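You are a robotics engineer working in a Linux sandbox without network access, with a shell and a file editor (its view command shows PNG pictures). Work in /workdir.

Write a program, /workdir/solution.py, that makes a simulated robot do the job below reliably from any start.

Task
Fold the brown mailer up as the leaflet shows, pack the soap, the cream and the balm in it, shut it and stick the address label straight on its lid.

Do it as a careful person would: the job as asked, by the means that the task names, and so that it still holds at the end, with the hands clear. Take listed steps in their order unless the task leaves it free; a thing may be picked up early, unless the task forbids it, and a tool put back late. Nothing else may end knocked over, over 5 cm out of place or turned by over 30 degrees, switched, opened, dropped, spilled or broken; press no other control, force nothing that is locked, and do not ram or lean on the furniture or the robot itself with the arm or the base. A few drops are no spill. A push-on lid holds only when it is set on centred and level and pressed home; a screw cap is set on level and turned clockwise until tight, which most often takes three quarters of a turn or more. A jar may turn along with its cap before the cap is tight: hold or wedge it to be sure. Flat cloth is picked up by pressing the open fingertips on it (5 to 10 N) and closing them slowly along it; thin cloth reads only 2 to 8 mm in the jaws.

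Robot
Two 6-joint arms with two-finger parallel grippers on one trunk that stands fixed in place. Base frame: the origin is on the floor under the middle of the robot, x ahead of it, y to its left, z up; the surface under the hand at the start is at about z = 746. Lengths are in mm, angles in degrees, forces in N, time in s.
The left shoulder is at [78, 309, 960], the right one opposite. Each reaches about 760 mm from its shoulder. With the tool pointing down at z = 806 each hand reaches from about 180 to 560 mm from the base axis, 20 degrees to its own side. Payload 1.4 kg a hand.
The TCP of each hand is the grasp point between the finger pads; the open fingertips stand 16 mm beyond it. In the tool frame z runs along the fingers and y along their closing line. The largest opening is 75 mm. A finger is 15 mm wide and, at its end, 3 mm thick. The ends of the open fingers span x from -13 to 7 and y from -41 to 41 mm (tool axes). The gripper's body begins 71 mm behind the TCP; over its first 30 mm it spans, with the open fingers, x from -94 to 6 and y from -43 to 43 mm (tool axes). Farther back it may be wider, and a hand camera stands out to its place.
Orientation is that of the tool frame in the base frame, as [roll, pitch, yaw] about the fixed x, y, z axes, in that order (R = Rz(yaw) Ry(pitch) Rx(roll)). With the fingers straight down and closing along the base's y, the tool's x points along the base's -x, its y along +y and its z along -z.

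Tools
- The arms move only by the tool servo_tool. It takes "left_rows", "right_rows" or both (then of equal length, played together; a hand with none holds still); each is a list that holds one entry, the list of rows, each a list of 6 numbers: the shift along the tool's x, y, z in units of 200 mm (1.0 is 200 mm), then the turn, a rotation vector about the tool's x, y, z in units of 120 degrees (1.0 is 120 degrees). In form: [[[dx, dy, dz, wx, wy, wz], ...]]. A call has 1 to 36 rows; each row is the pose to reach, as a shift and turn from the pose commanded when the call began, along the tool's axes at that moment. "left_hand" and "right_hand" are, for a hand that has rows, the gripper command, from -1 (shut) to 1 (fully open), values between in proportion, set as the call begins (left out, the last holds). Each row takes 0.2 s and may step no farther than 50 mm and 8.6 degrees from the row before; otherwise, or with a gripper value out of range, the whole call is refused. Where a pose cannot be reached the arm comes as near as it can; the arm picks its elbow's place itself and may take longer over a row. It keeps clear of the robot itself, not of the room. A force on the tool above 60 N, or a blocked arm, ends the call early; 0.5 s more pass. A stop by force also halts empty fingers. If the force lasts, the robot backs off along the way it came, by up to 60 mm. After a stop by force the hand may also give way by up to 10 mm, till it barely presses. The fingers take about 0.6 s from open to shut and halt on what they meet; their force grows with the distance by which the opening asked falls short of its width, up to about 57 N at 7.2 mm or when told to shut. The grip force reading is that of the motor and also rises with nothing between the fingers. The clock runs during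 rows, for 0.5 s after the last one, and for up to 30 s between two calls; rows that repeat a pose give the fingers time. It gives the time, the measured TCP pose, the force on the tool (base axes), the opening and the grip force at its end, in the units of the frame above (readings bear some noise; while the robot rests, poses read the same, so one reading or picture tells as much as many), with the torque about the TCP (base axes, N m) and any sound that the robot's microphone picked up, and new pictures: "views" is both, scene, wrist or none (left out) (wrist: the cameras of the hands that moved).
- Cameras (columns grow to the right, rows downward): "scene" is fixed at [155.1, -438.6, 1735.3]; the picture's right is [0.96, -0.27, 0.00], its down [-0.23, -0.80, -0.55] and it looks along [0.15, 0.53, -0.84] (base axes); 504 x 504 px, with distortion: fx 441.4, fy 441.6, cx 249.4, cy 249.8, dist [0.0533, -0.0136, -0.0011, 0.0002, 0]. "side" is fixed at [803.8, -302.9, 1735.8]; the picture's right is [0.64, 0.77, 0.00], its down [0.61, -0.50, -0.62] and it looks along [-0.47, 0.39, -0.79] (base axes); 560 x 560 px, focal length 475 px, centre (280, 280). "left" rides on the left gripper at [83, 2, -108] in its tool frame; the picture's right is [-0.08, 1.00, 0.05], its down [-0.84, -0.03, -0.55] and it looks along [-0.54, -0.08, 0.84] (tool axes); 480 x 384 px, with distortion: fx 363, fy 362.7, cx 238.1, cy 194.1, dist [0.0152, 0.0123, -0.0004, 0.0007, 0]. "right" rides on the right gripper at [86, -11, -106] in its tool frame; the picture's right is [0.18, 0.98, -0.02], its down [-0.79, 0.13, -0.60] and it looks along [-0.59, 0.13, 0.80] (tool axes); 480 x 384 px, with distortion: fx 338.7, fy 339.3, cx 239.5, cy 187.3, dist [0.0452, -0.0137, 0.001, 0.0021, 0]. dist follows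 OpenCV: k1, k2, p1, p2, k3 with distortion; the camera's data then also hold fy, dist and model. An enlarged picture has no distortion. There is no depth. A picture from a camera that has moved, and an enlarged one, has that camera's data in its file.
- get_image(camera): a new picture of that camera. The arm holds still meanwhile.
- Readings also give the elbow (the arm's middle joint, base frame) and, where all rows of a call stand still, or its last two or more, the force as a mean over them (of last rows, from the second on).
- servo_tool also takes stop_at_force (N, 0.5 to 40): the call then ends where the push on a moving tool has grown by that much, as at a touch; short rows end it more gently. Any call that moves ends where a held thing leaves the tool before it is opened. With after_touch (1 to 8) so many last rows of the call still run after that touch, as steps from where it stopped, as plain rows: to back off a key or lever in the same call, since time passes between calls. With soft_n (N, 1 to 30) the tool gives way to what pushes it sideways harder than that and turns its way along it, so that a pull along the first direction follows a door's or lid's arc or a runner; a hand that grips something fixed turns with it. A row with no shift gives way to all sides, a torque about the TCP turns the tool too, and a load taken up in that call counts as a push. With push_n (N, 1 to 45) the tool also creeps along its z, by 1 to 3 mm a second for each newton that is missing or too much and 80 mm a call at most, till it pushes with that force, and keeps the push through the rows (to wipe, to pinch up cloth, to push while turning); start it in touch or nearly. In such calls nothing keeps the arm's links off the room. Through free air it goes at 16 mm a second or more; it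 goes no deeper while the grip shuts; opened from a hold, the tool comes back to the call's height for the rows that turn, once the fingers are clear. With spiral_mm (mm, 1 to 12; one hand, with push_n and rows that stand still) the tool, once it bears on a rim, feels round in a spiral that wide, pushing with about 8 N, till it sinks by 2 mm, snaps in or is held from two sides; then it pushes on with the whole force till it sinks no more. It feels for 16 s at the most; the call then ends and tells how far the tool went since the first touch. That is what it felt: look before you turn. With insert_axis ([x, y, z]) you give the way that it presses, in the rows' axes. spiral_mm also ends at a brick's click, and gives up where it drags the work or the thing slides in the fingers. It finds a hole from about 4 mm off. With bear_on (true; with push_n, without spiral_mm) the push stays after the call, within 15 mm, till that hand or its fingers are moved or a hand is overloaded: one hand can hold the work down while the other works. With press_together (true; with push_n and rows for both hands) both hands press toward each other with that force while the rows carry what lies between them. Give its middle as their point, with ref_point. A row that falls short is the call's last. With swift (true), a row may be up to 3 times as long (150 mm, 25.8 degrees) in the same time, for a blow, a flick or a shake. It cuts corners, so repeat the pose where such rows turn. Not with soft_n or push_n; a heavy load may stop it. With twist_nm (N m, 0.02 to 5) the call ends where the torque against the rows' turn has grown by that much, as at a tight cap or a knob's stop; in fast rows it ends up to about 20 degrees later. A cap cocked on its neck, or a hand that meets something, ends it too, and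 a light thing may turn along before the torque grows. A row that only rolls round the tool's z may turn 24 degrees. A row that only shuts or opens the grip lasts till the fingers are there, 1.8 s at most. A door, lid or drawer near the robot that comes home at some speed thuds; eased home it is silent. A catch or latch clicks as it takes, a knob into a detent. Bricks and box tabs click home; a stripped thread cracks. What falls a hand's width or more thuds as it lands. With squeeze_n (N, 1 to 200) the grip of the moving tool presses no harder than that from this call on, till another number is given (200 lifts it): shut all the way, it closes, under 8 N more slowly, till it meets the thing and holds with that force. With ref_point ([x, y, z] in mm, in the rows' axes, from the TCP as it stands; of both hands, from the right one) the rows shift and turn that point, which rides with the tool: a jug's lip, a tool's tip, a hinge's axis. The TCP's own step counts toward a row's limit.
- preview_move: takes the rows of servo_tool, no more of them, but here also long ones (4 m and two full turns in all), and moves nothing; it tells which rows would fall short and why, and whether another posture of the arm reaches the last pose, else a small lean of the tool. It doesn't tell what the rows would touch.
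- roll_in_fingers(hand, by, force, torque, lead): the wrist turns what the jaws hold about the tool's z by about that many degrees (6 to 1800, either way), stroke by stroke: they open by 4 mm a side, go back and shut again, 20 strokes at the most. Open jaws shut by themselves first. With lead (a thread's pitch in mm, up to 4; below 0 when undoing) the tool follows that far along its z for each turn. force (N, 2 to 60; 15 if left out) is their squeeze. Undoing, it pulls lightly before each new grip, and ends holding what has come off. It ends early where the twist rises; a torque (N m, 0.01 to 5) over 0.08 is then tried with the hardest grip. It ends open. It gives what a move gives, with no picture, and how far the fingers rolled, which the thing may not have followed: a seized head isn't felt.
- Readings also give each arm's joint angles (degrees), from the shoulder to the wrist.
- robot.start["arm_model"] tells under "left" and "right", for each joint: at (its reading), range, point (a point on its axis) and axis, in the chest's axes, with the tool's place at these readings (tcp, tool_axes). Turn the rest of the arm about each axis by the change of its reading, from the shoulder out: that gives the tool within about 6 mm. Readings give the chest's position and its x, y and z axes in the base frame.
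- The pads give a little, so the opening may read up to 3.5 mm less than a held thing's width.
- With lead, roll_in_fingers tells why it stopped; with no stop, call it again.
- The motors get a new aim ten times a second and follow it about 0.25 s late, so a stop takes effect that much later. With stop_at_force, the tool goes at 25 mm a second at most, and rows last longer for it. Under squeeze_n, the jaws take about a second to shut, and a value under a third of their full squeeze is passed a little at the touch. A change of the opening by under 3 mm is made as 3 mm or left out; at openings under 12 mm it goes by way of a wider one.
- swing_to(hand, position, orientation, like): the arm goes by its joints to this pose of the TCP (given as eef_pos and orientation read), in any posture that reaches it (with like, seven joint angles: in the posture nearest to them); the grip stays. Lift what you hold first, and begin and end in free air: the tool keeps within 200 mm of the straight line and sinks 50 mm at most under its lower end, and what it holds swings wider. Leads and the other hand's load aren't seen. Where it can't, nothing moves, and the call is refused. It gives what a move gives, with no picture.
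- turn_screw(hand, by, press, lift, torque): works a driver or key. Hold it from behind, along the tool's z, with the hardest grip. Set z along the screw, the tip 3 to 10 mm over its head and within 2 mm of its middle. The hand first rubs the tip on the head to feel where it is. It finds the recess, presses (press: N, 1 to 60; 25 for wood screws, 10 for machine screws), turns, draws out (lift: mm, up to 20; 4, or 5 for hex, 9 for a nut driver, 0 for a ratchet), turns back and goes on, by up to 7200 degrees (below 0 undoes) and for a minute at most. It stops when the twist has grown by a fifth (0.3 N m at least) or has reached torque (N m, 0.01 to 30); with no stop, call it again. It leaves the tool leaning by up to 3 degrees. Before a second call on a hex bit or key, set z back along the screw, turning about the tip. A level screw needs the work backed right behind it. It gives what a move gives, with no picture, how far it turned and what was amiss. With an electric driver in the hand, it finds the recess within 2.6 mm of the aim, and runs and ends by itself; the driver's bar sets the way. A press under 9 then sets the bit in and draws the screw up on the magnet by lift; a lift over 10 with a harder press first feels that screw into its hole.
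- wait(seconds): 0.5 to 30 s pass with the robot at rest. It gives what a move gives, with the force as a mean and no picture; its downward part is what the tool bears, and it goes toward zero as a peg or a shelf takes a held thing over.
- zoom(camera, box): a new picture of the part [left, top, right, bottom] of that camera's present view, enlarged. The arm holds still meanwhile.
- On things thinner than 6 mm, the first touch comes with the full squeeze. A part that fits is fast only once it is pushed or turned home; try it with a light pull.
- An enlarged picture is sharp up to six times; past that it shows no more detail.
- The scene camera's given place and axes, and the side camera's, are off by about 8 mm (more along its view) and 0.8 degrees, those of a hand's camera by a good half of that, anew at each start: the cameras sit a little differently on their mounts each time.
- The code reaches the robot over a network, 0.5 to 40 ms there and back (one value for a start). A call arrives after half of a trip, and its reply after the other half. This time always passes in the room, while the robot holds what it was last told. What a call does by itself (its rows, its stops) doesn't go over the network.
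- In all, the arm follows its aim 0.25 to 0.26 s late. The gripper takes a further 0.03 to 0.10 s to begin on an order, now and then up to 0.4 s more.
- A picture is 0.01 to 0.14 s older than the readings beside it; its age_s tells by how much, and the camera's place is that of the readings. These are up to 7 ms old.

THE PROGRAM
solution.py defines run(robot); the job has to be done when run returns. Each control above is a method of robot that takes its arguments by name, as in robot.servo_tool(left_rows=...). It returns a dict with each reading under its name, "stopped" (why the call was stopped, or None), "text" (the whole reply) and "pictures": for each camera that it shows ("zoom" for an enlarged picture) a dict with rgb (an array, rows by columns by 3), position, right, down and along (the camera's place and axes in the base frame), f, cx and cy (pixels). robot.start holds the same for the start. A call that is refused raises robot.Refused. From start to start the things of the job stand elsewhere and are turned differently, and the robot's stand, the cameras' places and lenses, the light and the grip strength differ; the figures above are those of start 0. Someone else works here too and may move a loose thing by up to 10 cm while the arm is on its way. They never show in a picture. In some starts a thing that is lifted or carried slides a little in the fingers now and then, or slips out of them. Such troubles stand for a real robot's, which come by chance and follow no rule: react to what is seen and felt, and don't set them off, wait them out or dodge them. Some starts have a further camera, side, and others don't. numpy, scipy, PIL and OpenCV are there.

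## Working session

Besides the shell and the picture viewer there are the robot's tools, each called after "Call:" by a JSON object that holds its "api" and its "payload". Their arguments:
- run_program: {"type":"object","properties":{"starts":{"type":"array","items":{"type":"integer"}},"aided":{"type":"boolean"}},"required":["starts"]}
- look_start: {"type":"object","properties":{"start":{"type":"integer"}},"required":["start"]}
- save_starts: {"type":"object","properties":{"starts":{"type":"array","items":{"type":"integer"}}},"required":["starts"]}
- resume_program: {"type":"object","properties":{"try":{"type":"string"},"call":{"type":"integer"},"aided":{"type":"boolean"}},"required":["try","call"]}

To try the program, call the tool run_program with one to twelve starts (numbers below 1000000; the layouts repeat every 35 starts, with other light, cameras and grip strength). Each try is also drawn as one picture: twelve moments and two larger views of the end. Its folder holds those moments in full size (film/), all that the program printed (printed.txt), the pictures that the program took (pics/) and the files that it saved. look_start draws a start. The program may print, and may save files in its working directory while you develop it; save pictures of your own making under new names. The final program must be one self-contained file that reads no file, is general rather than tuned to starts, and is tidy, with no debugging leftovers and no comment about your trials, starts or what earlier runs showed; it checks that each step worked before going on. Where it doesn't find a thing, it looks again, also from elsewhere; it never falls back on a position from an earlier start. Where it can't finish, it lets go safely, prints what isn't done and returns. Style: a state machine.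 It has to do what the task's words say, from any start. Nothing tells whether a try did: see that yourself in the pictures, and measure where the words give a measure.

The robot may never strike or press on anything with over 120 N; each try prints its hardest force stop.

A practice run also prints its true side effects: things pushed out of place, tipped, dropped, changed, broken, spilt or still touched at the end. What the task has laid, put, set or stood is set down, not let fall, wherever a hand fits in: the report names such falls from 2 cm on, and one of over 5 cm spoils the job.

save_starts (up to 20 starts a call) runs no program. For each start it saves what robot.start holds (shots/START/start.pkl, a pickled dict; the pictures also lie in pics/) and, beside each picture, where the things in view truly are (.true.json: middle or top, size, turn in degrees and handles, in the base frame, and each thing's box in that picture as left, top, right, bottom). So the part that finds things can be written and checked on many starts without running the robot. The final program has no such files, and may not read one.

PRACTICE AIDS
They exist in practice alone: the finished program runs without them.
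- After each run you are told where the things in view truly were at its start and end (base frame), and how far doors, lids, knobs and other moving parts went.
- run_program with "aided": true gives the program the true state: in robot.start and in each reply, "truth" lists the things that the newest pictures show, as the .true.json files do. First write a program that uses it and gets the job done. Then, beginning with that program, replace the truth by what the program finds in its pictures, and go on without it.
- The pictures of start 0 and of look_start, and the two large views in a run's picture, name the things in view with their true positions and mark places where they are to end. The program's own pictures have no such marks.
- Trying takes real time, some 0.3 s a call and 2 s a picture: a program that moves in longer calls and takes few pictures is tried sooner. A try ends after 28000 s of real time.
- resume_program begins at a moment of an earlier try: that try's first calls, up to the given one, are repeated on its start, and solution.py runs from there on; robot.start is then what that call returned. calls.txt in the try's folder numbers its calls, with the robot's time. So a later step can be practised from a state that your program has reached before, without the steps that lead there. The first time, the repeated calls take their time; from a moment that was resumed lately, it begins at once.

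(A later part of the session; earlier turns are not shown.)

```bash
cd /workdir && export OMP_NUM_THREADS=1; python3 tools/calls.py 089_start206 110 117 right; python3 tools/calls.py 089_start206 138 144 right;  python3 tools/calls.py 089_start198 118 127 right; sed -n '/^class Arm/,$p' src/c_rig.py
```

```text
110 servo r at [-86 -56   3] goal [-85 -54   5] w 0.0 g 42 F [ 0  0 14] -89/22/144 box[368, -32, 769] yaw11 tilt25 front=25  
111 servo r at [-85 -53   6] goal [-85 -54   5] w 0.0 g 42 F [ 0 -1  1] -89/23/144 Louter=1 box[368, -32, 770] yaw11 tilt25  
112 servo r at [-83 -54  20] goal [-85 -54  19] w 0.0 g 43 F [ 2  0 -1] -90/22/144 Router=2 box[368, -33, 772] yaw12 tilt20 front=28  
113 servo r at [15 26 30] goal [12 25 25] w 0.0 g 42 F [-3 -5  4] -132/45/-72 Llid wing=8 back=6 box[372, -31, 765] yaw10 tilt19  
114 servo r at [17 25  8] goal [12 25  6] w 0.0 g 43 F [ 0  1 11] -133/45/-71 Llid wing=18 back=31 box[378, -32, 751] yaw9 tilt5  
115 servo r at [25 25 12] goal [12 25  6] w 0.0 g 43 F [ 1 -1  2] -135/47/-71 Llid wing=16 back=28 box[376, -34, 750] yaw9 tilt5 lid=3  stopped in row 3 (right hand): the force on the tool passed its limit 
116 swing r at [26 25 13] goal [25 25 12] w 0.0 g 42 F [1 1 0] -135/47/-71   
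138 servo r at [-96 -49   3] goal [-88 -45   5] w 0.0 g 42 F [ 0  0 14] -82/32/-162 Llid wing=7 box[378, -33, 769] yaw6 tilt23 front=23  
139 servo r at [-95 -46   5] goal [-88 -45   5] w 0.0 g 42 F [-4 -2  4] -82/33/-162   
140 servo r at [-87 -44  21] goal [-88 -45  19] w 0.0 g 42 F [ 2  2 -2] -85/33/-162 box[377, -33, 769] yaw6 tilt22 front=28  
141 servo r at [14 26 29] goal [12 25 25] w 0.0 g 43 F [-1 -2  4] -132/45/-72 Llid wing=12 back=21 box[380, -31, 763] yaw6 tilt18  
142 servo r at [ 9 22  2] goal [12 25  6] w 0.0 g 42 F [-2 -1 10] -131/44/-72 Llid wing=6 back=48 box[378, -34, 746] yaw6 tilt0 lid=5  
143 servo r at [ 3 18 -8] goal [12 25  6] w 0.0 g 42 F [ 0  2 21] -131/42/-72   
144 servo r at [ 3 18 -8] goal [12 25  6] w 0.0 g 42 F [-1  1 22] -131/42/-72 back=97  
118 servo r at [-90 -45  22] goal [-88 -45  21] w 0.0 g 41 F [-1 -1  0] -114/44/-126 box[441, 39, 771] yaw17 tilt21  
119 servo r at [-74 -66   6] goal [-73 -66   4] w 0.0 g 41 F [-4 -2  3] -75/22/177   
120 servo r at [-74 -67   3] goal [-73 -66   4] w 0.0 g 41 F [2 2 6] -75/22/177 Louter=6 front=21  
121 servo r at [-75 -67   1] goal [-73 -66   4] w 0.0 g 41 F [ 1  0 14] -74/22/177 Router=4  
122 servo r at [-75 -67   1] goal [-73 -66   4] w 0.0 g 41 F [ 0  0 13] -74/22/177 Linner=7 Louter=4 Ltop=17  
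123 servo r at [-75 -67   1] goal [-73 -66   4] w 0.0 g 41 F [ 0  0 14] -74/22/177 Linner=5 Ltop=14  
124 servo r at [-75 -67   1] goal [-73 -66   4] w 0.0 g 42 F [ 0  1 13] -74/22/177   
class Arm:
    """One arm: what it reads, what it was last told, and where its tool truly is."""

    def __init__(self, start, hand, table):
        self.hand, self.chain = hand, Chain(start, hand)
        self.stand = frame(p=(0, 0, -table))
        self.errors = ERROR_MEAN.copy()
        self.aim = reading(start, hand)
        self.mount = inv(self.aim) @ View(start["pictures"][hand]).pose
        self.way, self.push = np.zeros(6), np.zeros(3)
        self.sights, self.outline, self.tint, self.load = [], None, None, []
        self.q, self.slack = self.chain.at, 0.0
        self.read(start)
        self.wanted = self.q

    def read(self, reply):
        seed = np.array(reply[self.hand + "_joint angles"], float)[JOINTS]
        q = self.chain.solve(reading(reply, self.hand), seed)[0]
        self.slack = np.clip(self.slack + (q[0] - self.q[0]) / BACKLASH, -1, 1)
        self.q = q
        self.opening = reply[self.hand + "_grip_width"]
        self.force = np.array(reply.get(self.hand + "_mean force", reply[self.hand + "_contact_force"]), float)

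    def true_pose(self, q, slack, errors=None):
        e = self.errors if errors is None else errors
        tool, points, axes = self.chain.links(q)
        load = (np.cross(apply(tool, vec(-44, 0, -115)) - points[3:5], -0.011 * EZ) * axes[3:5]).sum(1)
        dq = e[:6] + e[6:12] * (q - vec(20, 50, 70, 45, 90, 0)) / 100
        dq[0] -= BACKLASH * slack
        dq[3:5] += e[12:14] * load + e[14:16] * np.tanh(load / 0.1)
        return self.foot(e) @ self.chain.links(q + dq)[0]

    def foot(self, errors):
        """The robot's base frame in the work frame, as this arm finds it."""
        root = self.chain.points[0]
        return self.stand @ frame(rotvec(errors[19:22]), errors[16:19] + root) @ frame(p=-root)

    @property
    def pose(self):
        return self.true_pose(self.q, self.slack)

    @property
    def tip(self):
        return apply(self.pose, TIP)

    @property
    def goal(self):
        return self.true_pose(self.wanted, self.way[0])

    def eye(self, errors=None):
        e = self.errors if errors is None else errors
        return self.mount @ frame(rotvec(e[25:28]), e[22:25])

    def posture(self, poses):
        """Nearly exact joint readings for many true tool poses, and the places of the arm's joints."""
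        foot = self.foot(self.errors)
        q, joints = self.chain.posture(inv(foot) @ np.asarray(poses))
        return q - self.errors[:6], apply(foot, joints)

    def poses(self, postures):
        return self.foot(self.errors) @ self.chain.links(postures + self.errors[:6])[0]

    def lead(self, q, push):
        """How far the joints' commands have to lie ahead for the fingertips to exert this push."""
        tool, points, axes = self.chain.links(q)
        tip = tool[..., None, :3, :3] @ TIP + tool[..., None, :3, 3]
        return np.degrees(np.cross(axes, tip - points) @ push / 1000 / STIFFNESS)

    def lag(self, pose=None):
        """The further push that would bring the fingertips to where they are wanted."""
        leads = np.stack([self.lead(self.q, axis) for axis in np.eye(3)], 1)
        wanted = self.wanted if pose is None else self.joints(pose, self.slack)
        return np.linalg.lstsq(leads / FRICTION[:, None], (wanted - self.q) / FRICTION, rcond=None)[0]

    def joints(self, pose, slack=0.0):
        exact = self.posture(pose)[0]
        if exact[2] < -50:
            return exact
        q = np.clip(exact, self.chain.low, self.chain.high)
        for _ in range(2):
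            q = q + wrap(exact - self.posture(self.true_pose(q, slack))[0])
        return q

    def relaxed(self, pose, margin):
        """The pose, turned about the fingertips as far as it takes to keep the joints off their ends."""
        for _ in range(8):
            q = self.joints(pose)
            if self.chain.margin(q) >= margin:
                break
            inside = np.clip(q, self.chain.low + margin + 1, self.chain.high - margin - 1)
            tip, turn = apply(pose, TIP), self.true_pose(q + 0.6 * (inside - q), 0.0)[:3, :3]
            too_far = q[2] < -50
            pose = tip_pose(tip, rot(unit(np.cross(EZ, self.chain.points[0] - tip)), 4) @ pose[:3, :3] if too_far else turn)
        return pose

    def rows(self, path, pushes):
        """Rows for true tool poses, led so that the soft joints overcome their friction and exert the pushes."""
        aims = [self.aim]
        for pose, push in zip(path, pushes):
            q = self.joints(pose, self.way[0])
            if -25 < self.chain.margin(q) < 1 or q[2] < -50:
                q = self.joints(self.relaxed(pose, 1), self.way[0])
            if self.chain.margin(q) < -3:
                raise Failure(f"the {self.hand} hand cannot reach its next pose")
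            way = np.clip(self.way + (q - self.wanted) / 0.12, -1, 1)
            q[0] += BACKLASH * (way[0] - self.way[0])
            self.wanted, self.way = q, way
            self.push = np.array(push, float)
            lead = FRICTION * way + self.lead(q, self.push)
            aim = self.chain.links(np.clip(q + lead, self.chain.low + 1, self.chain.high - 1))[0]
            step = gap(aims[-1], aim)
            excess = max(np.linalg.norm(step[:3]) / 49.5, np.linalg.norm(step[3:]) / 8.5)
            aims.append(aim if excess <= 1 else blend(aims[-1], aim, 1 / excess))
        back, self.aim = inv(aims.pop(0)), aims[-1]
        return [[float(v) for v in np.r_[d[:3, 3] / 200, logrot(d[:3, :3]) / 120]] for d in (back @ a for a in aims)]

    def restart(self):
        self.aim, self.wanted, self.way = self.chain.links(self.q)[0], self.q, np.zeros(6)
        self.push = np.zeros(3)

    def view(self, picture):
        """The hand camera's picture, with its true pose and with the fingers masked."""
        view = View(picture)
        view.pose = self.pose @ self.eye()
        for s in (1, -1):
            for rim in ([(7, 16), (-7, 16), (7, -12), (-34, -12)], [(7, -12), (-34, -12), (7, -66), (-96, -50)]):
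                corners = [(x, s * (self.opening / 2 + k * np.interp(z - 13 * (z < -20), FINGER_Z, FINGER_HALF)), z)
                           for x, z in rim for k in (0, 1)] + [(7, s * (self.opening / 2 + 23.3), -53)] * (rim[0][1] < 0)
                hull = cv2.convexHull(np.round(view.project(np.array(corners), self.eye())).astype(np.int32))
                cv2.fillConvexPoly(view.free, hull, 0)
        body = [(x, y, z) for x in (7, -96) for y in (-62, 62) for z in (-60, -80)]
        cv2.fillConvexPoly(view.free, cv2.convexHull(view.project(np.array(body), self.eye()).astype(np.int32)), 0)
        view.free = cv2.erode(view.free, np.ones((7, 7) if self.outline else (31, 31)))
        return view

    def trace_fingers(self, views):
        """Find the outline of the shut fingers in pictures with different backgrounds."""
        view = views[0]
        light = cv2.GaussianBlur(np.median([v.layers[..., 0] for v in views], axis=0), (0, 0), 0.8)
        z = np.r_[np.arange(12, -10, -2.0), np.arange(-16, -48, -3.0)]
        half = np.interp(z, FINGER_Z, FINGER_HALF)
        places = np.vstack([np.c_[0 * z + 6.3, s * half, z] for s in (1, -1)] + [[6.1, 0, 15.6]] * 6)
        outward = np.vstack([np.tile(s * EY, (len(z), 1)) for s in (1, -1)] + [unit(EX + EZ)] * 6)
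        px = view.project(places, self.mount)
        across = unit(view.project(places + outward, self.mount) - px)
        shifts = np.stack(np.meshgrid(np.arange(-30, 31), np.arange(-30, 31)), -1).reshape(-1, 1, 2)
        contrast = sample(light, px + shifts + 2 * across) - sample(light, px + shifts - 2 * across)
        px = px + shifts[np.argmax(contrast.sum(1))]
        offsets = np.arange(-9, 9.1, 0.5)
        rise = np.gradient(np.exp(sample(light, px[:, None] + offsets[:, None] * across[:, None])), axis=1)
        offset, _ = peaks(offsets, rise / rise.max(), 8)
        self.outline = (view, places, across, px + offset[:, None] * across)

    def calibrate(self):
        """Fit the arm's errors to the camera poses that were measured against the blank."""
        def residual(e):
            parts = [root @ gap(seen, inv(place) @ self.true_pose(q, slack, e) @ self.eye(e))
                     for q, slack, place, seen, root in self.sights]
            if self.outline:
                view, places, across, found = self.outline
                parts.append(((view.project(places, self.eye(e)) - found) * across).sum(1) / 3)
            return np.concatenate(parts + [(e - ERROR_MEAN) / ERROR_SIGMA])

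        count = 6 * len(self.sights)
        for _ in range(2):
            r = residual(self.errors)
            jac = np.stack([(residual(self.errors + d) - r) / 0.01 for d in 0.01 * np.eye(len(ERROR_MEAN))], 1)
            w = np.ones(len(r))
            for _ in range(8):
                step = -np.linalg.solve(jac.T @ (jac * w[:, None]), jac.T @ (w * r))
                misfit = ((r + jac @ step)[:count].reshape(-1, 6) ** 2).mean(1)
                w[:count] = np.repeat(1 / (1 + misfit / 3), 6)
            self.errors = self.errors + step
        return misfit


def steps_between(a, b, shift, turn):
    d = gap(a, b)
    return max(1, math.ceil(np.linalg.norm(d[:3]) / shift), math.ceil(np.linalg.norm(d[3:]) / turn))


def through(start, poses, speed):
    """Row poses along straight lines through the given poses, at about speed mm/s."""
    path = []
    for a, b in zip([start] + list(poses), poses):
        n = steps_between(a, b, min(0.2 * speed, 42), 7.0)
        at_tip = frame(p=TIP)
        path += [blend(a @ at_tip, b @ at_tip, (i + 1) / n) @ inv(at_tip) for i in range(n)]
    return path


class Rig:
    """Both arms and the cameras, moved and read in the work frame."""

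    def __init__(self, robot):
        self.robot = robot
        start = robot.start
        self.table = start["chest position"][2] - 210
        self.arms = {h: Arm(start, h, self.table) for h in HANDS}
        self.fixed = {c: View(p) for c, p in start["pictures"].items() if c not in HANDS}
        for view in self.fixed.values():
            view.pose = shifted(view.pose, -self.table * EZ)
        self.heard = ""

    def call(self, tool, **args):
        reply = getattr(self.robot, tool)(**args)
        if "left_eef_pos" in reply:
            for arm in self.arms.values():
                arm.read(reply)
        self.heard += " ".join(str(v) for k, v in reply.items() if "sound" in k or "heard" in k)
        trace(self, tool, args, reply)  # TRACE
        return reply

    def play(self, paths, grips=None, pushes=None, **options):
        """Run row poses for one or both hands, with a push of the fingertips for each row."""
        count = max(len(p) for p in paths.values())
        paths = {h: p + p[-1:] * (count - len(p)) for h, p in paths.items()}
        pushes = {h: list((pushes or {}).get(h, [np.zeros(3)])) for h in paths}
        pushes = {h: p + p[-1:] * (count - len(p)) for h, p in pushes.items()}
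        first, shortfalls = 0, 0
        for _ in range(count // 36 + 6):
            part = slice(first, min(first + 36, count))
            args = {h + "_rows": [self.arms[h].rows(p[part], pushes[h][part])] for h, p in paths.items()}
            for h, width in (grips or {}).items():
                args[h + "_hand"] = float(np.clip(width / 37.5 - 1, -1, 1))
            reply = self.call("servo_tool", **args, **options)
            stopped = reply["stopped"] or ""
            short = "".join(str(text) for key, text in reply.items() if "out of reach" in key)
            for h in paths if stopped else ():
                self.arms[h].restart()
            for h in (h for h in HANDS if stopped and h not in paths):
                # A stop commands both hands to where they are, so the idle one has to take up its push again.
                goal, push = self.arms[h].goal, self.arms[h].push
                self.arms[h].restart()
                if push.any():
                    self.call("servo_tool", **{h + "_rows": [self.arms[h].rows([goal] * 3, [push] * 3)]})
            # Card that springs away from the fingers counts as lost; whoever carries checks the grip.
            blocked = stopped and "left the tool" not in stopped
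            for h in paths if blocked or short else ():
                self.settle(h, reply)
            shortfalls += bool(short)
            if blocked or shortfalls > 1:
                break
            if stopped or short:
                row = re.search(r"row (\d+)", stopped or short)
                first = min(first + int(row[1]), part.stop) - 1 if row else part.stop - 1
                continue
            for h in paths:
                if abs(self.arms[h].way[0]) == 1:
                    self.arms[h].slack = self.arms[h].way[0]
            first = part.stop
            if first == count:
                return
        raise Failure(f"a move of the {' and '.join(paths)} hand ended early")

    def settle(self, hand, reply):
        """After a call that ended early, command the hand to where it is."""
        self.arms[hand].restart()
        try:
            self.call("swing_to", hand=hand, position=list(reply[hand + "_eef_pos"]),
                      orientation=list(reply[hand + "_orientation"]))
        except self.robot.Refused:
            pass

    def line(self, hand, poses, speed=100, grip=None, push=(0, 0, 0), **options):
        path = through(self.arms[hand].goal, poses, speed)
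        self.play({hand: path}, None if grip is None else {hand: grip}, {hand: [vec(*push)]}, **options)

    def press(self, hand, push, rows=3):
        arm = self.arms[hand]
        self.play({hand: [arm.goal] * rows}, None, {hand: np.linspace(arm.push, push, rows + 1)[1:]})

    def grip(self, hand, width, rows=3, **options):
        self.play({hand: [self.arms[hand].goal] * rows}, {hand: width}, **options)

    def sweep(self, hand, a, b):
        """Row poses from a to b: the fingertips go straight while the wrist turns the way its joints allow."""
        arm = self.arms[hand]
        qa, qb = arm.joints(a), arm.joints(b)
        pa, pb = apply(a, TIP), apply(b, TIP)
        n = steps_between(a, b, 40, 7.0)
        for _ in range(30):
            path = [tip_pose(pa + s * (pb - pa), arm.true_pose(qa + s * (qb - qa), 0.0)[:3, :3])
                    for s in np.arange(1, n + 1) / n]
            if arm.chain.margin(arm.posture(path)[0]).min() < 1:
                path = [arm.true_pose(qa + s * (qb - qa), 0.0) for s in np.arange(1, n + 1) / n]
            if all(steps_between(p, q, 44, 7.6) == 1 for p, q in zip([a] + path, path)):
                break
            n += 1 + n // 10
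        return path

    def picture(self, camera):
        picture = self.call("get_image", camera=camera)["pictures"][camera]
        if camera in HANDS:
            return self.arms[camera].view(picture)
        view = View(picture)
        view.pose = self.fixed[camera].pose
        return view

    def close_up(self, camera, points):
        """An enlarged picture from a fixed camera that takes in these points."""
        whole = self.fixed[camera]
        px = whole.project(points, whole.pose)
        size = np.array(whole.rgb.shape[1::-1])
        half = np.clip(0.5 * np.ptp(px, axis=0).max() + 6, size.min() / 12, size.min() / 2)
        middle = np.clip(0.5 * (px.min(0) + px.max(0)), half, size - half)
        box = [int(round(v)) for v in np.r_[middle - half, middle + half]]
        view = View(self.call("zoom", camera=camera, box=box)["pictures"]["zoom"])
        view.pose = whole.pose
        return view
```

```bash
cd /workdir && export OMP_NUM_THREADS=1; grep -n "crack" -B6 -A6 runs/089_start206/notes.txt | cut -c1-220; cat runs/089_start206/printed.txt | tail -5; grep -l crack runs/08*/notes.txt; grep -h "gripped \(balm\|cream\)" runs/08[029]*/notes.txt | wc -l
```

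```text
192-[350 677s] == CHECKPOINT packed cream TRUE 
193-[350 677s] == CHECKPOINT pick balm TRUE 
194-[354 684s] found soap [602.8 397.7] err [ 2.8  0.7  0.8 -0.1] [-0.9 -1.1]
195-[354 684s] found balm [443.8 399. ] err [ 2.8  1.   0.8 -0.2] [1.3 0.3]
196-[354 684s] choose left (180, 20, 0) [0.]
197-[356 688s] still lies balm 0.85
198:[358 693s] !! {'heard': 'crack'}
199-[358 693s] gripped balm l at [318.  289.   10.9] err [-1.4  1.4 -1.1] F [ 0.3 -0.1  0.3] w 19.80 TRUE 
200-[358 693s] [419.0, 368.0, 759.0] -140.0 0 [750.0, 769.0]
201-[359 695s] == CHECKPOINT stow balm TRUE 
202-[360 702s] above l at [-22.1   1.3  95.7] err [-2.5  1.3 -3.3] F [ 0.4 -0.3  0.4] w 19.80 TRUE 
203-[360 702s] [346.0, -72.0, 842.0] 130.0 1 [833.0, 852.0]
204-[361 705s] down l at [-21.2   0.8   9.9] err [-3.2  0.8  0.9] F [-0.2 -1.2  3.9] w 19.80 TRUE box[364, -57, 746] yaw41 tilt0
prop: a move of the right hand ended early
face: a move of the right hand ended early
wing right: the left hand has no room for its move
wing right: the left hand has no room for its move
Not done: the carton of the balm has been dented
runs/089_start206/notes.txt
45
```

```bash
cd /workdir && export OMP_NUM_THREADS=1; grep -h "gripped \(balm\|cream\)" runs/08[029]*/notes.txt | awk '{for(i=1;i<=NF;i++) if($i=="w") printf "%s:%s ", $4, $(i+1)}'; echo; ls exp; for r in 075 076 077 078 079; do for d in runs/${r}_*; do echo "== $d"; grep -v "CHECKPOINT\|found\|choose\|look\|sight\|calibr\|blank\|leaflet" $d/notes.txt | cut -c1-170 | head -14; done; done | head -150
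```

```text
cream:30.70 balm:20.40 cream:26.20 balm:20.50 cream:30.10 balm:23.40 cream:31.50 balm:20.80 cream:27.60 balm:22.20 cream:28.70 balm:20.90 cream:28.40 balm:21.50 cream:26.50 cream:27.90 balm:21.80 cream:30.20 balm:19.00 cream:28.40 balm:23.10 cream:30.40 balm:22.00 cream:30.70 balm:0.00 cream:28.80 balm:19.40 cream:26.90 balm:20.70 cream:28.80 balm:22.70 cream:31.90 balm:20.70 cream:29.90 balm:22.00 cream:27.50 balm:22.10 cream:27.60 balm:22.50 cream:27.30 balm:22.00 cream:31.20 balm:19.80 cream:29.30 balm:19.90 
a.py
calib.py
e1.py
e10.py
e11.py
e12.py
e13.py
e14.py
e15.py
e16.py
e17.py
e18.py
e19.py
e2.py
e20.py
e21.py
e3.py
e3b.py
e4.py
e5.py
e5b.py
e6.py
e7.py
e8.py
e9.py
job.py
k_lid_pinch_tuck.txt
p.py
part.py
re.py
s.py
squeeze.py
squeeze2.py
== runs/075_start117
[291 517s] over r at [ 13.4 -91.9  35.2] err [-14.6  -8.  -14.4] F [-1.   1.   3.3] w 62.40 TRUE Lback ear=90 Lfront ear=90 Linner=86 Louter=90 Ltop=94 Rback ear=95 Rfron
[295 523s] shut r at [ 29.  -88.5  32.5] err [1.  6.8 6.5] F [-1.9 -1.   2.5] w 17.90 TRUE Rback ear=89 Rfront ear=89 Rinner=77 Rtop=88 box[398, -18, 748] yaw2 tilt0
[296 524s] sheared r at [ 28.5 -91.   32.1] err [0.5 1.8 1.1] F [ 2.   4.  -1.8] w 13.40 TRUE Rinner=98 Rtop=74
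[298 527s] shut r at [ 30.7 -89.8  33.7] err [2.7 5.5 7.7] F [-4.1 -4.3  5.2] w 12.80 TRUE Rinner=101 Rtop=72
[299 528s] sheared r at [ 30.3 -93.4  34.8] err [ 2.3 -0.5  3.7] F [3.1 7.8 3.7] w 10.50 TRUE Rinner=110 Rtop=69 box[400, -20, 749] yaw1 tilt1
[301 531s] shut r at [ 32.2 -90.2  34.3] err [4.2 5.1 8.3] F [-3.3 -4.6  5.7] w 12.80 TRUE Rinner=100 Rtop=72 box[399, -18, 748] yaw2 tilt0
[302 532s] sheared r at [ 30.7 -94.3  35.6] err [ 2.7 -1.4  4.5] F [3.8 7.8 2.2] w 10.40 TRUE Rinner=111 Rtop=69 box[399, -21, 749] yaw1 tilt1
[304 535s] shut r at [ 31.8 -90.9  34.2] err [3.8 4.4 8.2] F [-2.8 -4.6  4.9] w 13.80 TRUE Rinner=98 Rtop=73 box[399, -20, 748] yaw1 tilt0
[305 536s] sheared r at [ 29.1 -96.2  33.8] err [ 1.1 -3.3  2.8] F [3.4 6.2 2.2] w 10.50 TRUE Rinner=109 Rtop=70 box[397, -22, 748] yaw1 tilt0
[307 539s] shut r at [ 28.8 -95.2  31.6] err [0.8 0.1 5.7] F [-3.9 -4.   5.5] w 9.50 TRUE 
[309 543s] press r at [ 30.8 -96.8  31.7] err [ 2.8 -1.5  4.7] F [-2.5 -3.1  1.4] w 9.90 TRUE 
[311 546s] shut r at [ 29.7 -93.8  30.5] err [1.7 1.5 4.6] F [-2.8 -2.5  1.4] w 8.50 TRUE Rinner=105 Rtop=76 box[398, -21, 748] yaw1 tilt0
[313 549s] !! {'heard': 'click, click'}
[313 549s] press r at [ 31.2 -96.1  30.4] err [ 3.2 -0.8  3.4] F [-1.   0.1 -1.9] w 9.40 TRUE Rinner=100 Rtop=81
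== runs/076_start117
[338 584s] !! {'heard': 'crack'}
[338 584s] course 49.00 28.6/6 28.6/6 28.6/6 28.6/6 28.6/6 26.4/7crack
[352 626s] squeeze 4 26.4/6 25.8/7 26.5/4 26.4/3 25.7/7 26.4/4 26.2/4
[366 670s] squeeze 7 25.5/8 25.7/6 24.8/8 19.2/5 19.2/6 18.9/6 18.9/6
[380 705s] squeeze 10 18.4/11 18.4/12 18.5/8 18.4/12 18.4/11 18.5/8 18.4/11
[392 723s] course 42.20 21.6/9 21.6/8 21.6/8 21.6/9 21.6/9 21.6/8
[402 753s] !! {'heard': 'crack'}
[406 765s] squeeze 4 22.1/3 21.8/8 22.1/3 21.9/4 18.7/4crack 17.5/6 16.8/4
[420 808s] squeeze 7 16.7/10 16.5/11 16.7/7 16.7/6 16.3/5 16.0/5 16.0/6
[434 842s] squeeze 10 15.3/10 15.5/7 15.3/11 15.1/13 15.5/8 15.3/10 15.1/14
[437 846s] wall 295 cpu 2
== runs/077_start117
[88 124s] !! {'heard': 'crack'}
[88 124s] cream [102.0, 31.0, 17.0] (open 0.4) 31.5:0.0 31.1:0.4(up0 t0 0.4) 30.8:-0.4 30.4:-0.5crack
[120 161s] !! {'heard': 'crack'}
[120 161s] balm [73.0, 23.0, 18.0] (open 0.4) 24.0:-0.2 23.6:0.2 23.3:-0.3 22.9:0.2 22.6:-1.0 22.2:0.4(up0 t0 0.4) 21.9:0.0 21.5:0.3(up25 t0 0.3) 21.2:0.6 20.8:1.0 20.5:-
[180 230s] soap [76.0, 45.0, 18.0] (open -0.0) 44.3:0.6(up0 t0 0.6) 44.0:-0.1 43.6:0.3(up0 t0 0.3) 43.3:-0.5 42.9:-0.1 42.6:0.2 42.2:0.5(up0 t0 -0.4) 41.9:-0.2 41.5:0.2 4
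[183 234s] wall 238 cpu 15
== runs/077_start140
[98 135s] !! {'stopped': 'stopped in row 1 (left hand): the held thing left the tool; the commanded pose is now the measured one', 'heard': 'crack'}
[99 136s] cream [94.0, 29.0, 18.0] (open 0.4) 29.5:-0.1 29.1:0.3(up0 t0 0.3) 28.8:-0.3 28.4:0.4(up26 t0 0.4) 28.1:0.2 27.7:-0.3 27.4:-0.3crack
[131 179s] !! {'stopped': 'stopped in row 1 (left hand): the held thing left the tool; the commanded pose is now the measured one', 'heard': 'crack'}
[132 180s] balm [71.0, 22.0, 19.0] (open -0.1) 23.3:0.4(up0 t0 0.4) 22.9:0.1 22.6:0.4(up0 t0 0.4) 22.2:0.1 21.9:0.6(up0 t0 0.4) 21.5:0.6(up26 t0 0.6) 21.2:0.7 20.8:0.1cra
[190 252s] soap [77.0, 45.0, 19.0] (open -0.3) 44.9:0.2 44.5:0.1 44.2:0.4(up22 t0 0.4) 43.8:0.8 43.5:1.1 43.1:1.5 42.8:1.8 42.4:2.0 42.1:2.3 41.7:2.7 41.4:3.0 41.0:3.4 40
[193 256s] wall 260 cpu 15
== runs/077_start143
[80 120s] !! {'stopped': 'stopped in row 1 (left hand): the held thing left the tool; the commanded pose is now the measured one'}
[125 166s] cream [102.0, 31.0, 18.0] (open -0.2) 30.5:-0.8 30.2:1.7(up22 t0 1.7) 29.8:2.1 29.5:2.4 29.1:2.8 28.8:2.8 28.4:3.2 28.1:3.5 27.7:3.9 27.4:4.2 27.0:4.6 26.7:4.9
[193 247s] balm [75.0, 24.0, 18.0] (open 0.3) 24.3:-0.3 23.9:0.1 23.6:0.4(up0 t0 0.4) 23.2:3.0(up0 t0 -0.0) 22.9:1.1(up0 t0 0.6) 22.5:2.9(up0 t0 -0.1) 22.2:2.9(up0 t0 0.5
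[255 320s] soap [82.0, 48.0, 17.0] (open 0.0) 47.8:0.5(up0 t0 0.5) 47.4:-0.2 47.1:-0.1 46.7:0.3(up0 t0 0.3) 46.4:0.3(up0 t0 -0.5) 46.0:-0.4 45.7:-0.1 45.3:0.1 45.0:0.4(up
[258 324s] wall 339 cpu 15
== runs/077_start160
[136 183s] cream [104.0, 32.0, 18.0] (open -0.2) 31.7:0.5(up0 t0 0.5) 31.4:-0.4 31.0:0.2 30.7:-0.5 30.3:-0.1 30.0:0.2 29.6:-0.5 29.3:-0.2 28.9:0.2 28.6:-0.4 28.2:-0.0 27.
[192 247s] balm [71.0, 22.0, 19.0] (open -0.2) 23.3:0.4(up0 t0 0.4) 22.9:-0.3 22.6:0.0 22.2:0.4(up0 t0 0.4) 21.9:0.2 21.5:0.6(up23 t0 0.6) 21.2:0.9 20.8:1.1 20.5:1.1 20.1
[258 323s] soap [83.0, 48.0, 17.0] (open -0.3) 48.3:0.3(up0 t0 0.3) 48.0:0.3(up0 t0 0.3) 47.6:0.4(up0 t0 0.6) 47.3:-0.6 46.9:-0.2 46.6:0.0 46.2:0.4(up0 t0 0.4) 45.9:0.3(u
[261 326s] wall 337 cpu 15
== runs/077_start162
[139 175s] cream [96.0, 29.0, 17.0] (open -0.1) 28.9:0.5(up0 t0 0.5) 28.6:0.0 28.2:0.4(up0 t0 0.4) 27.9:0.1 27.5:0.5(up0 t0 0.4) 27.2:2.9(up0 t0 0.4) 26.8:-0.2 26.5:0.1 2
[217 265s] balm [73.0, 23.0, 17.0] (open -0.2) 23.9:0.3(up0 t0 0.3) 23.6:-0.4 23.2:-0.0 22.9:0.3(up0 t0 0.3) 22.5:-0.1 22.2:0.3(up0 t0 0.2) 21.8:-0.2 21.5:0.1 21.1:-0.4 2
[271 327s] soap [82.0, 48.0, 19.0] (open 1.2) 48.1:-0.2 47.8:0.1 47.4:0.5(up11 t0 -0.5) 47.1:0.8(up23 t0 0.8) 46.7:1.0 46.4:1.3 46.0:1.7 45.7:2.0 45.3:2.3 45.0:2.6 44.6:2
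[274 330s] wall 364 cpu 15
== runs/077_start168
[82 125s] !! {'stopped': 'stopped in row 1 (left hand): the held thing left the tool; the commanded pose is now the measured one'}
[133 183s] cream [91.0, 28.0, 19.0] (open -0.1) 26.6:0.1 26.3:0.4(up0 t0 0.4) 25.9:-0.5 25.6:-0.2 25.2:0.2 24.9:-0.3 24.5:0.1 24.2:0.4(up0 t0 0.4) 23.8:-0.3 23.5:0.0 23.1
[181 239s] !! {'heard': 'crack'}
[181 239s] balm [71.0, 22.0, 17.0] (open 0.1) 22.3:-0.2 21.9:0.2 21.6:0.3(up28 t0 0.3) 21.2:0.7 20.9:1.0 20.5:1.4 20.2:1.4 19.8:1.8 19.5:2.1 19.1:2.2 18.8:2.5 18.4:2.9 18
[239 302s] soap [78.0, 46.0, 18.0] (open -0.2) 45.3:0.3(up24 t0 0.3) 45.0:0.6 44.6:1.0 44.3:1.3 43.9:1.5 43.6:1.8 43.2:2.2 42.9:2.5 42.5:2.9 42.2:2.9 41.8:3.3 41.5:3.6 41
[242 306s] wall 308 cpu 15
== runs/078_start117
[117 163s] !! {'heard': 'crack'}
[129 177s] cream [102.0, 31.0, 17.0] z5.4 f1 1.9s 30.8 30.8 up4 f2 1.1s 30.3 30.3 up3 f3 1.1s 29.2 29.2 up5 29.8 28.7 29.2 28.4 28.4 28.6 28.6 28.6 28.9 28.7 28.6 23.6cra
[137 192s] !! {'heard': 'crack'}
[186 260s] balm [73.0, 23.0, 18.0] z7.7 f1 2.1s 19.7 19.0crack up3 f2 2.0s 18.2 18.2 up7 f3 2.1s 17.2 17.2 up6 17.2 17.2 17.2 16.7 16.7 16.8 16.7 16.8 16.2 15.8 15.8 15.8
[189 264s] wall 283 cpu 15
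== runs/078_start140
[133 202s] cream [94.0, 29.0, 18.0] z6.1 f1 3.3s 0.0 0.0 up0 f2 2.6s 0.0 0.0 up0 f3 2.5s 0.0 0.0 up0 0.0 0.0 0.0 0.0 0.0 0.0 0.0 0.0 0.0 0.0 0.0 0.5 3:0.5 4:0.5 5:0.5 6:0
[191 285s] !! {'heard': 'crack'}
[191 285s] balm [71.0, 22.0, 19.0] z5.6 f1 2.0s 22.3 22.3 up8 f2 1.8s 21.4 21.4 up7 f3 1.2s 21.4 21.4 up10 21.4 21.4 21.4 21.4 21.4 20.7 20.5 20.5 20.5 20.7 20.7 20.7 3:2
[194 289s] wall 277 cpu 15
== runs/078_start143
[133 189s] cream [102.0, 31.0, 18.0] z7.9 f1 1.8s 31.3 31.3 up5 f2 1.6s 31.3 31.3 up3 f3 1.2s 31.6 31.6 up2 31.3 31.3 31.3 31.3 31.3 31.3 31.3 31.3 31.6 31.3 31.6 31.3 3:
[190 268s] balm [75.0, 24.0, 18.0] z4.6 f1 2.0s 23.5 23.5 up9 f2 1.8s 23.2 23.2 up13 f3 1.9s 23.2 23.2 up11 23.5 23.5 23.2 23.5 23.5 23.5 23.5 23.2 23.2 23.2 23.2 23.2 3:
[193 272s] wall 282 cpu 16
== runs/078_start168
[133 197s] cream [91.0, 28.0, 19.0] z6.2 f1 2.6s 27.3 27.3 up9 f2 1.7s 27.3 27.3 up5 f3 1.9s 27.3 27.3 up7 27.3 27.3 27.3 27.3 27.3 27.8 27.3 27.3 27.3 27.3 27.3 27.8 3:2
[190 275s] balm [71.0, 22.0, 17.0] z6.4 f1 2.0s 22.1 22.1 up8 f2 1.1s 21.9 21.9 up14 f3 1.7s 21.9 21.9 up11 21.9 21.9 22.1 21.9 21.9 21.9 21.9 21.9 21.9 21.9 21.9 21.9 3:
[193 279s] wall 298 cpu 14
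== runs/079_start117
[80 108s] speed 1 0 0.7s:64.9 1.4s:53.0 2.4s:41.0 3.1s:29.1
[85 114s] speed 1 15 1.2s:60.0 2.0s:47.9 2.9s:36.0 3.7s:24.0
[90 119s] speed 4 0 1.0s:62.9 1.7s:50.8 2.5s:38.9 3.2s:27.0
[95 124s] speed 7 0 0.7s:66.0 1.4s:54.1 2.2s:42.0 2.9s:29.9
[105 140s] !! {'heard': 'crack'}
[160 202s] cream step 1.2>29.1 1.5>29.8crack 2.3>28.7 1.6>27.7 2.9>26.7 0.4>28.7 2.5>27.7 2.8>25.7 0.2>25.5 0.4>27.5 1.7>25.5 2.8>26.5 0.2>26.5 1.6>24.5 1.9>25.5 2.2>25.5
[220 270s] cream near 1.6>23.0 1.0>18.0 0.9>17.9 1.0>17.2 1.8>16.0 1.9>16.0 0.8>16.0 1.0>15.5 1.0>15.5 2.0>15.0 1.0>14.8 1.0>14.8 1.0>15.0 1.0>14.8 1.0>15.0 1.0>15.0 2.0>
[229 285s] !! {'heard': 'crack'}
[287 347s] balm step 1.4>21.9crack 2.4>21.9 1.7>21.1 2.0>20.1 2.3>21.1 1.6>20.1 1.9>20.1 2.2>19.0 2.5>20.1 1.7>18.0 2.0>18.0 0.5>17.2 1.8>17.5 1.6>17.3 1.5>17.2 1.8>17.2 
[347 414s] balm near 2.0>16.8 2.1>16.3 1.0>15.8 1.0>15.5 1.0>15.3 1.0>15.0 1.0>15.1 1.1>15.1 1.1>15.0 1.0>15.1 1.1>15.0 1.0>14.8 2.0>14.8 2.0>14.8 1.0>14.8 1.0>14.8 1.0>1
[350 418s] wall 269 cpu 3
```

```bash
cd /workdir && export OMP_NUM_THREADS=1; python3 - <<'EOF'
import sys; sys.path.insert(0,'tools')
from ed import *
sub('f_moves','self.rig.press(hand, -force * EZ)\n','self.rig.press(hand, -force * EZ, 6)\n')
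sub('/workdir/tools/sm',"    out=[];state","    if not glob.glob(d+'/notes.txt'): continue\n    out=[];state")
EOF
tools/mm 9 10 && python3 tools/build.py exp/job.py && rm -rf src_093 && cp -r src src_093
```

```text
9 [ 1.9 370. -65. ] -> rub 
 wing right : q[ 17 31 102 19 32 -57] margin 30 plate 227 table 91 mate 113 lid 1 boxes [37, 151, 183, 58, 46, 349]
10 [ 9.2 395. 15. ] -> rub 
```

Call:
{"api": "run_program", "payload": {"starts": [208,209,210,211,212,213,214,215,216,217,218,219], "aided": true}}

```text
start 208: the program ran to its end; ended at 1042 s after 544 calls; force stops 0; side effects: none; picture: runs/093_start208/film.png
truly, at the start (base frame, mm): brown mailer middle [455.0, 82.0, 742.0], turned -75.0 degrees; soap middle [617.0, 577.0, 755.0], turned -24.0 degrees; brown mailer inside top [459.0, 83.0, 744.0], turned -75.0 degrees; cream middle [640.0, 501.0, 756.0], turned -22.0 degrees; balm middle [607.0, 447.0, 756.0], turned -6.0 degrees; address label middle [486.0, -333.0, 816.0], turned -74.0 degrees; brown mailer front wall middle [371.0, 59.0, 742.0], turned to 0.0 degrees (shut 90.0, open 0.0); brown mailer right front ear middle [403.0, -56.0, 742.0], turned to -0.0 degrees (shut 90.0, open 0.0); brown mailer left front ear middle [341.0, 175.0, 742.0], turned to -0.0 degrees (shut 90.0, open 0.0); brown mailer right outer wall middle [489.0, -44.0, 742.0], turned to -0.0 degrees (shut 90.0, open 0.0); brown mailer right wall top middle [498.0, -77.0, 742.0], turned to 0.0 degrees (shut 90.0, open 0.0); brown mailer right inner wall middle [507.0, -111.0, 742.0], turned to 0.0 degrees (shut 90.0, open 0.0); brown mailer left outer wall middle [422.0, 207.0, 742.0], turned to -0.0 degrees (shut 90.0, open 0.0); brown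 mailer left wall top middle [413.0, 241.0, 742.0], turned to 0.0 degrees (shut 90.0, open 0.0); brown mailer back wall middle [541.0, 105.0, 742.0], turned to -0.0 degrees (shut 90.0, open 0.0); brown mailer right back ear middle [570.0, -12.0, 742.0], turned to 0.0 degrees (shut 90.0, open 0.0)
truly, at the end (base frame, mm): brown mailer middle [392.0, 27.0, 742.0], turned -91.0 degrees; soap middle [387.0, 29.0, 770.0], turned -92.0 degrees; brown mailer inside top [396.0, 27.0, 744.0], turned -91.0 degrees; cream middle [412.0, 25.0, 753.0], turned -92.0 degrees; balm middle [373.0, 28.0, 753.0], turned -92.0 degrees; address label middle [397.0, 28.0, 805.0], turned -91.0 degrees; teal t-shirt middle [413.0, -530.0, 778.0], its own corners (two of the hem, then the upper outer ends) [[412.0, -609.0, 742.0], [401.0, -536.0, 742.0], [506.0, -481.0, 742.0], [330.0, -583.0, 742.0]], the middle of its top edge [426.0, -446.0, 746.0], 19% lying open; label feeder middle [511.0, -326.0, 778.0], turned -74.0 degrees; brown mailer left wall top middle [394.0, 123.0, 806.0], turned to 80.9 degrees (shut 90.0, open 0.0); brown mailer left front ear middle [362.0, 123.0, 773.0], turned to 89.5 degrees (shut 90.0, open 0.0); left drawer of the table middle [432.0, 367.0, 646.0], slid to 58.3 (shut 0.0, open 310.0); brown mailer left outer wall middle [394.0, 126.0, 774.0], turned to 89.6 degrees (shut 90.0, open 0.0); brown mailer left inner wall middle [394.0, 119.0, 775.0], turned to 98.3 degrees (shut 90.0, open 0.0); brown mailer left lid wing middle [395.0, 112.0, 780.0], turned to 96.4 degrees (shut 90.0, open 0.0); brown mailer left back ear middle [425.0, 122.0, 772.0], turned to 89.5 degrees (shut 90.0, open 0.0); brown mailer right wall top middle [391.0, -68.0, 806.0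], turned to 82.2 degrees (shut 90.0, open 0.0)
truly, parts that move: brown mailer front wall turns from 90 (shut) to 0 (open) degrees: 0 at the start, 0 to 142.4 on the way, 89.4 at the end; brown mailer right front ear turns from 90 (shut) to 0 (open) degrees: -0 at the start, -12.4 to 166 on the way, 89.5 at the end; brown mailer left front ear turns from 90 (shut) to 0 (open) degrees: -0 at the start, -12.4 to 163 on the way, 89.5 at the end; brown mailer right outer wall turns from 90 (shut) to 0 (open) degrees: -0 at the start, -0 to 90.6 on the way, 89.6 at the end; brown mailer right wall top turns from 90 (shut) to 0 (open) degrees: 0 at the start, 0 to 99.4 on the way, 82.2 at the end; brown mailer right inner wall turns from 90 (shut) to 0 (open) degrees: 0 at the start, -0.3 to 110.6 on the way, 97.1 at the end; brown mailer left outer wall turns from 90 (shut) to 0 (open) degrees: -0 at the start, -0 to 90.6 on the way, 89.6 at the end; brown mailer left wall top turns from 90 (shut) to 0 (open) degrees: 0 at the start, 0 to 98.8 on the way, 80.9 at the end
The mailer is packed, shut and labelled.

start 209: the program ran to its end; ended at 250 s after 165 calls; force stops 0; side effects: none; picture: runs/093_start209/film.png
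truly, at the start (base frame, mm): brown mailer middle [398.0, 51.0, 761.0], turned -93.0 degrees; soap middle [479.0, 597.0, 775.0], turned 122.0 degrees; brown mailer inside top [402.0, 51.0, 762.0], turned -93.0 degrees; cream middle [458.0, 499.0, 775.0], turned 165.0 degrees; balm middle [408.0, 432.0, 774.0], turned 120.0 degrees; address label middle [387.0, -275.0, 835.0], turned -69.0 degrees; teal t-shirt middle [352.0, -493.0, 796.0], its own corners (two of the hem, then the upper outer ends) [[351.0, -572.0, 761.0], [340.0, -499.0, 761.0], [445.0, -444.0, 761.0], [269.0, -546.0, 761.0]], the middle of its top edge [365.0, -409.0, 764.0], 19% lying open; label feeder middle [411.0, -266.0, 797.0], turned -69.0 degrees; brown mailer left inner wall middle [408.0, 250.0, 761.0], turned to 0.0 degrees (shut 90.0, open 0.0); order board middle [459.0, 514.0, 762.0], turned -29.0 degrees; brown mailer left wall top middle [406.0, 216.0, 761.0], turned to 0.0 degrees (shut 90.0, open 0.0); brown mailer right inner wall middle [387.0, -148.0, 761.0], turned to 0.0 degrees (shut 90.0, open 0.0); brown mailer left front ear middle [317.0, 175.0, 761.0], turned to -0.0 degrees (shut 90.0, open 0.0); brown mailer left outer wall middle [404.0, 181.0, 761.0], turned to -0.0 degrees (shut 90.0, open 0.0); left drawer of the table middle [430.0, 403.0, 665.0], slid to 0.0 (shut 0.0, open 310.0); washcloth middle [561.0, -455.0, 781.0], its own corners [[550.0, -503.0, 762.0], [622.0, -415.0, 762.0], [526.0, -434.0, 799.0], [467.0, -524.0, 762.0]], 28% lying open
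truly, at the end (base frame, mm): brown mailer middle [389.0, 86.0, 761.0], turned -93.0 degrees; soap middle [479.0, 597.0, 775.0], turned 122.0 degrees; brown mailer inside top [393.0, 86.0, 763.0], turned -93.0 degrees; cream middle [458.0, 499.0, 775.0], turned 165.0 degrees; balm middle [408.0, 432.0, 774.0], turned 120.0 degrees; address label middle [387.0, -275.0, 835.0], turned -69.0 degrees; brown mailer left wall top middle [398.0, 251.0, 761.0], turned to 0.0 degrees (shut 90.0, open 0.0); brown mailer left outer wall middle [396.0, 216.0, 761.0], turned to 0.0 degrees (shut 90.0, open 0.0); brown mailer left inner wall middle [400.0, 285.0, 761.0], turned to 0.0 degrees (shut 90.0, open 0.0); brown mailer left front ear middle [309.0, 211.0, 761.0], turned to 0.4 degrees (shut 90.0, open 0.0); brown mailer left back ear middle [482.0, 201.0, 761.0], turned to 0.0 degrees (shut 90.0, open 0.0); brown mailer front wall middle [302.0, 91.0, 761.0], turned to -0.0 degrees (shut 90.0, open 0.0); teal t-shirt middle [352.0, -493.0, 796.0], its own corners (two of the hem, then the upper outer ends) [[351.0, -572.0, 761.0], [340.0, -499.0, 761.0], [445.0, -444.0, 761.0], [269.0, -546.0, 761.0]], the middle of its top edge [365.0, -409.0, 764.0], 19% lying open; brown mailer back wall middle [477.0, 81.0, 761.0], turned to -0.0 degrees (shut 90.0, open 0.0); brown mailer left lid wing middle [570.0, 187.0, 761.0], turned to 0.0 degrees (shut 90.0, open 0.0); brown mailer lid middle [564.0, 77.0, 761.0], turned to 0.0 degrees (shut 90.0, open 0.0)
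truly, parts that move: brown mailer left inner wall turns from 90 (shut) to 0 (open) degrees: 0 at the start, 0 to 0 on the way, 0 at the end; brown mailer left wall top turns from 90 (shut) to 0 (open) degrees: 0 at the start, 0 to 0 on the way, 0 at the end; brown mailer right inner wall turns from 90 (shut) to 0 (open) degrees: 0 at the start, 0 to 0 on the way, 0 at the end; brown mailer left front ear turns from 90 (shut) to 0 (open) degrees: -0 at the start, -0 to 0.5 on the way, 0.4 at the end; brown mailer left outer wall turns from 90 (shut) to 0 (open) degrees: -0 at the start, -0 to -0 on the way, 0 at the end; left drawer of the table slides from 0 (shut) to 310 (open) mm: 0 at the start, 0 to 0 on the way, 0 at the end; brown mailer right wall top turns from 90 (shut) to 0 (open) degrees: 0 at the start, 0 to 0 on the way, 0 at the end; brown mailer right outer wall turns from 90 (shut) to 0 (open) degrees: -0 at the start, -0 to -0 on the way, 0 at the end
tip: the left hand has no room for its move
tip: the left hand has no room for its move
tip: the left hand has no room for its move
tip: the left hand has no room for its move
tip: the left hand has no room for its move
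tip: the left hand has no room for its move

start 210: the program ran to its end; ended at 1103 s after 597 calls; force stops 0; side effects: order balm broken; picture: runs/093_start210/film.png
truly, at the start (base frame, mm): brown mailer middle [387.0, 97.0, 747.0], turned -80.0 degrees; soap middle [457.0, 540.0, 761.0], turned -94.0 degrees; brown mailer inside top [391.0, 98.0, 748.0], turned -80.0 degrees; cream middle [343.0, 519.0, 761.0], turned -121.0 degrees; balm middle [268.0, 531.0, 761.0], turned -90.0 degrees; address label middle [344.0, -276.0, 821.0], turned -88.0 degrees; label feeder middle [370.0, -275.0, 783.0], turned -88.0 degrees; teal t-shirt middle [353.0, -516.0, 782.0], its own corners (two of the hem, then the upper outer ends) [[357.0, -595.0, 747.0], [341.0, -522.0, 747.0], [442.0, -460.0, 747.0], [274.0, -575.0, 747.0]], the middle of its top edge [360.0, -431.0, 750.0], 19% lying open; brown mailer left inner wall middle [351.0, 293.0, 747.0], turned to 0.0 degrees (shut 90.0, open 0.0); brown mailer left wall top middle [357.0, 260.0, 747.0], turned to 0.0 degrees (shut 90.0, open 0.0); brown mailer left front ear middle [280.0, 200.0, 747.0], turned to -0.0 degrees (shut 90.0, open 0.0); brown mailer left outer wall middle [364.0, 225.0, 747.0], turned to -0.0 degrees (shut 90.0, open 0.0); washcloth middle [559.0, -463.0, 767.0], its own corners [[551.0, -512.0, 748.0], [616.0, -420.0, 748.0], [523.0, -445.0, 785.0], [470.0, -539.0, 748.0]], 28% lying open; brown mailer left back ear middle [451.0, 231.0, 747.0], turned to 0.0 degrees (shut 90.0, open 0.0); brown mailer right inner wall middle [422.0, -98.0, 747.0], turned to 0.0 degrees (shut 90.0, open 0.0); order board middle [351.0, 542.0, 749.0], turned -92.0 degrees
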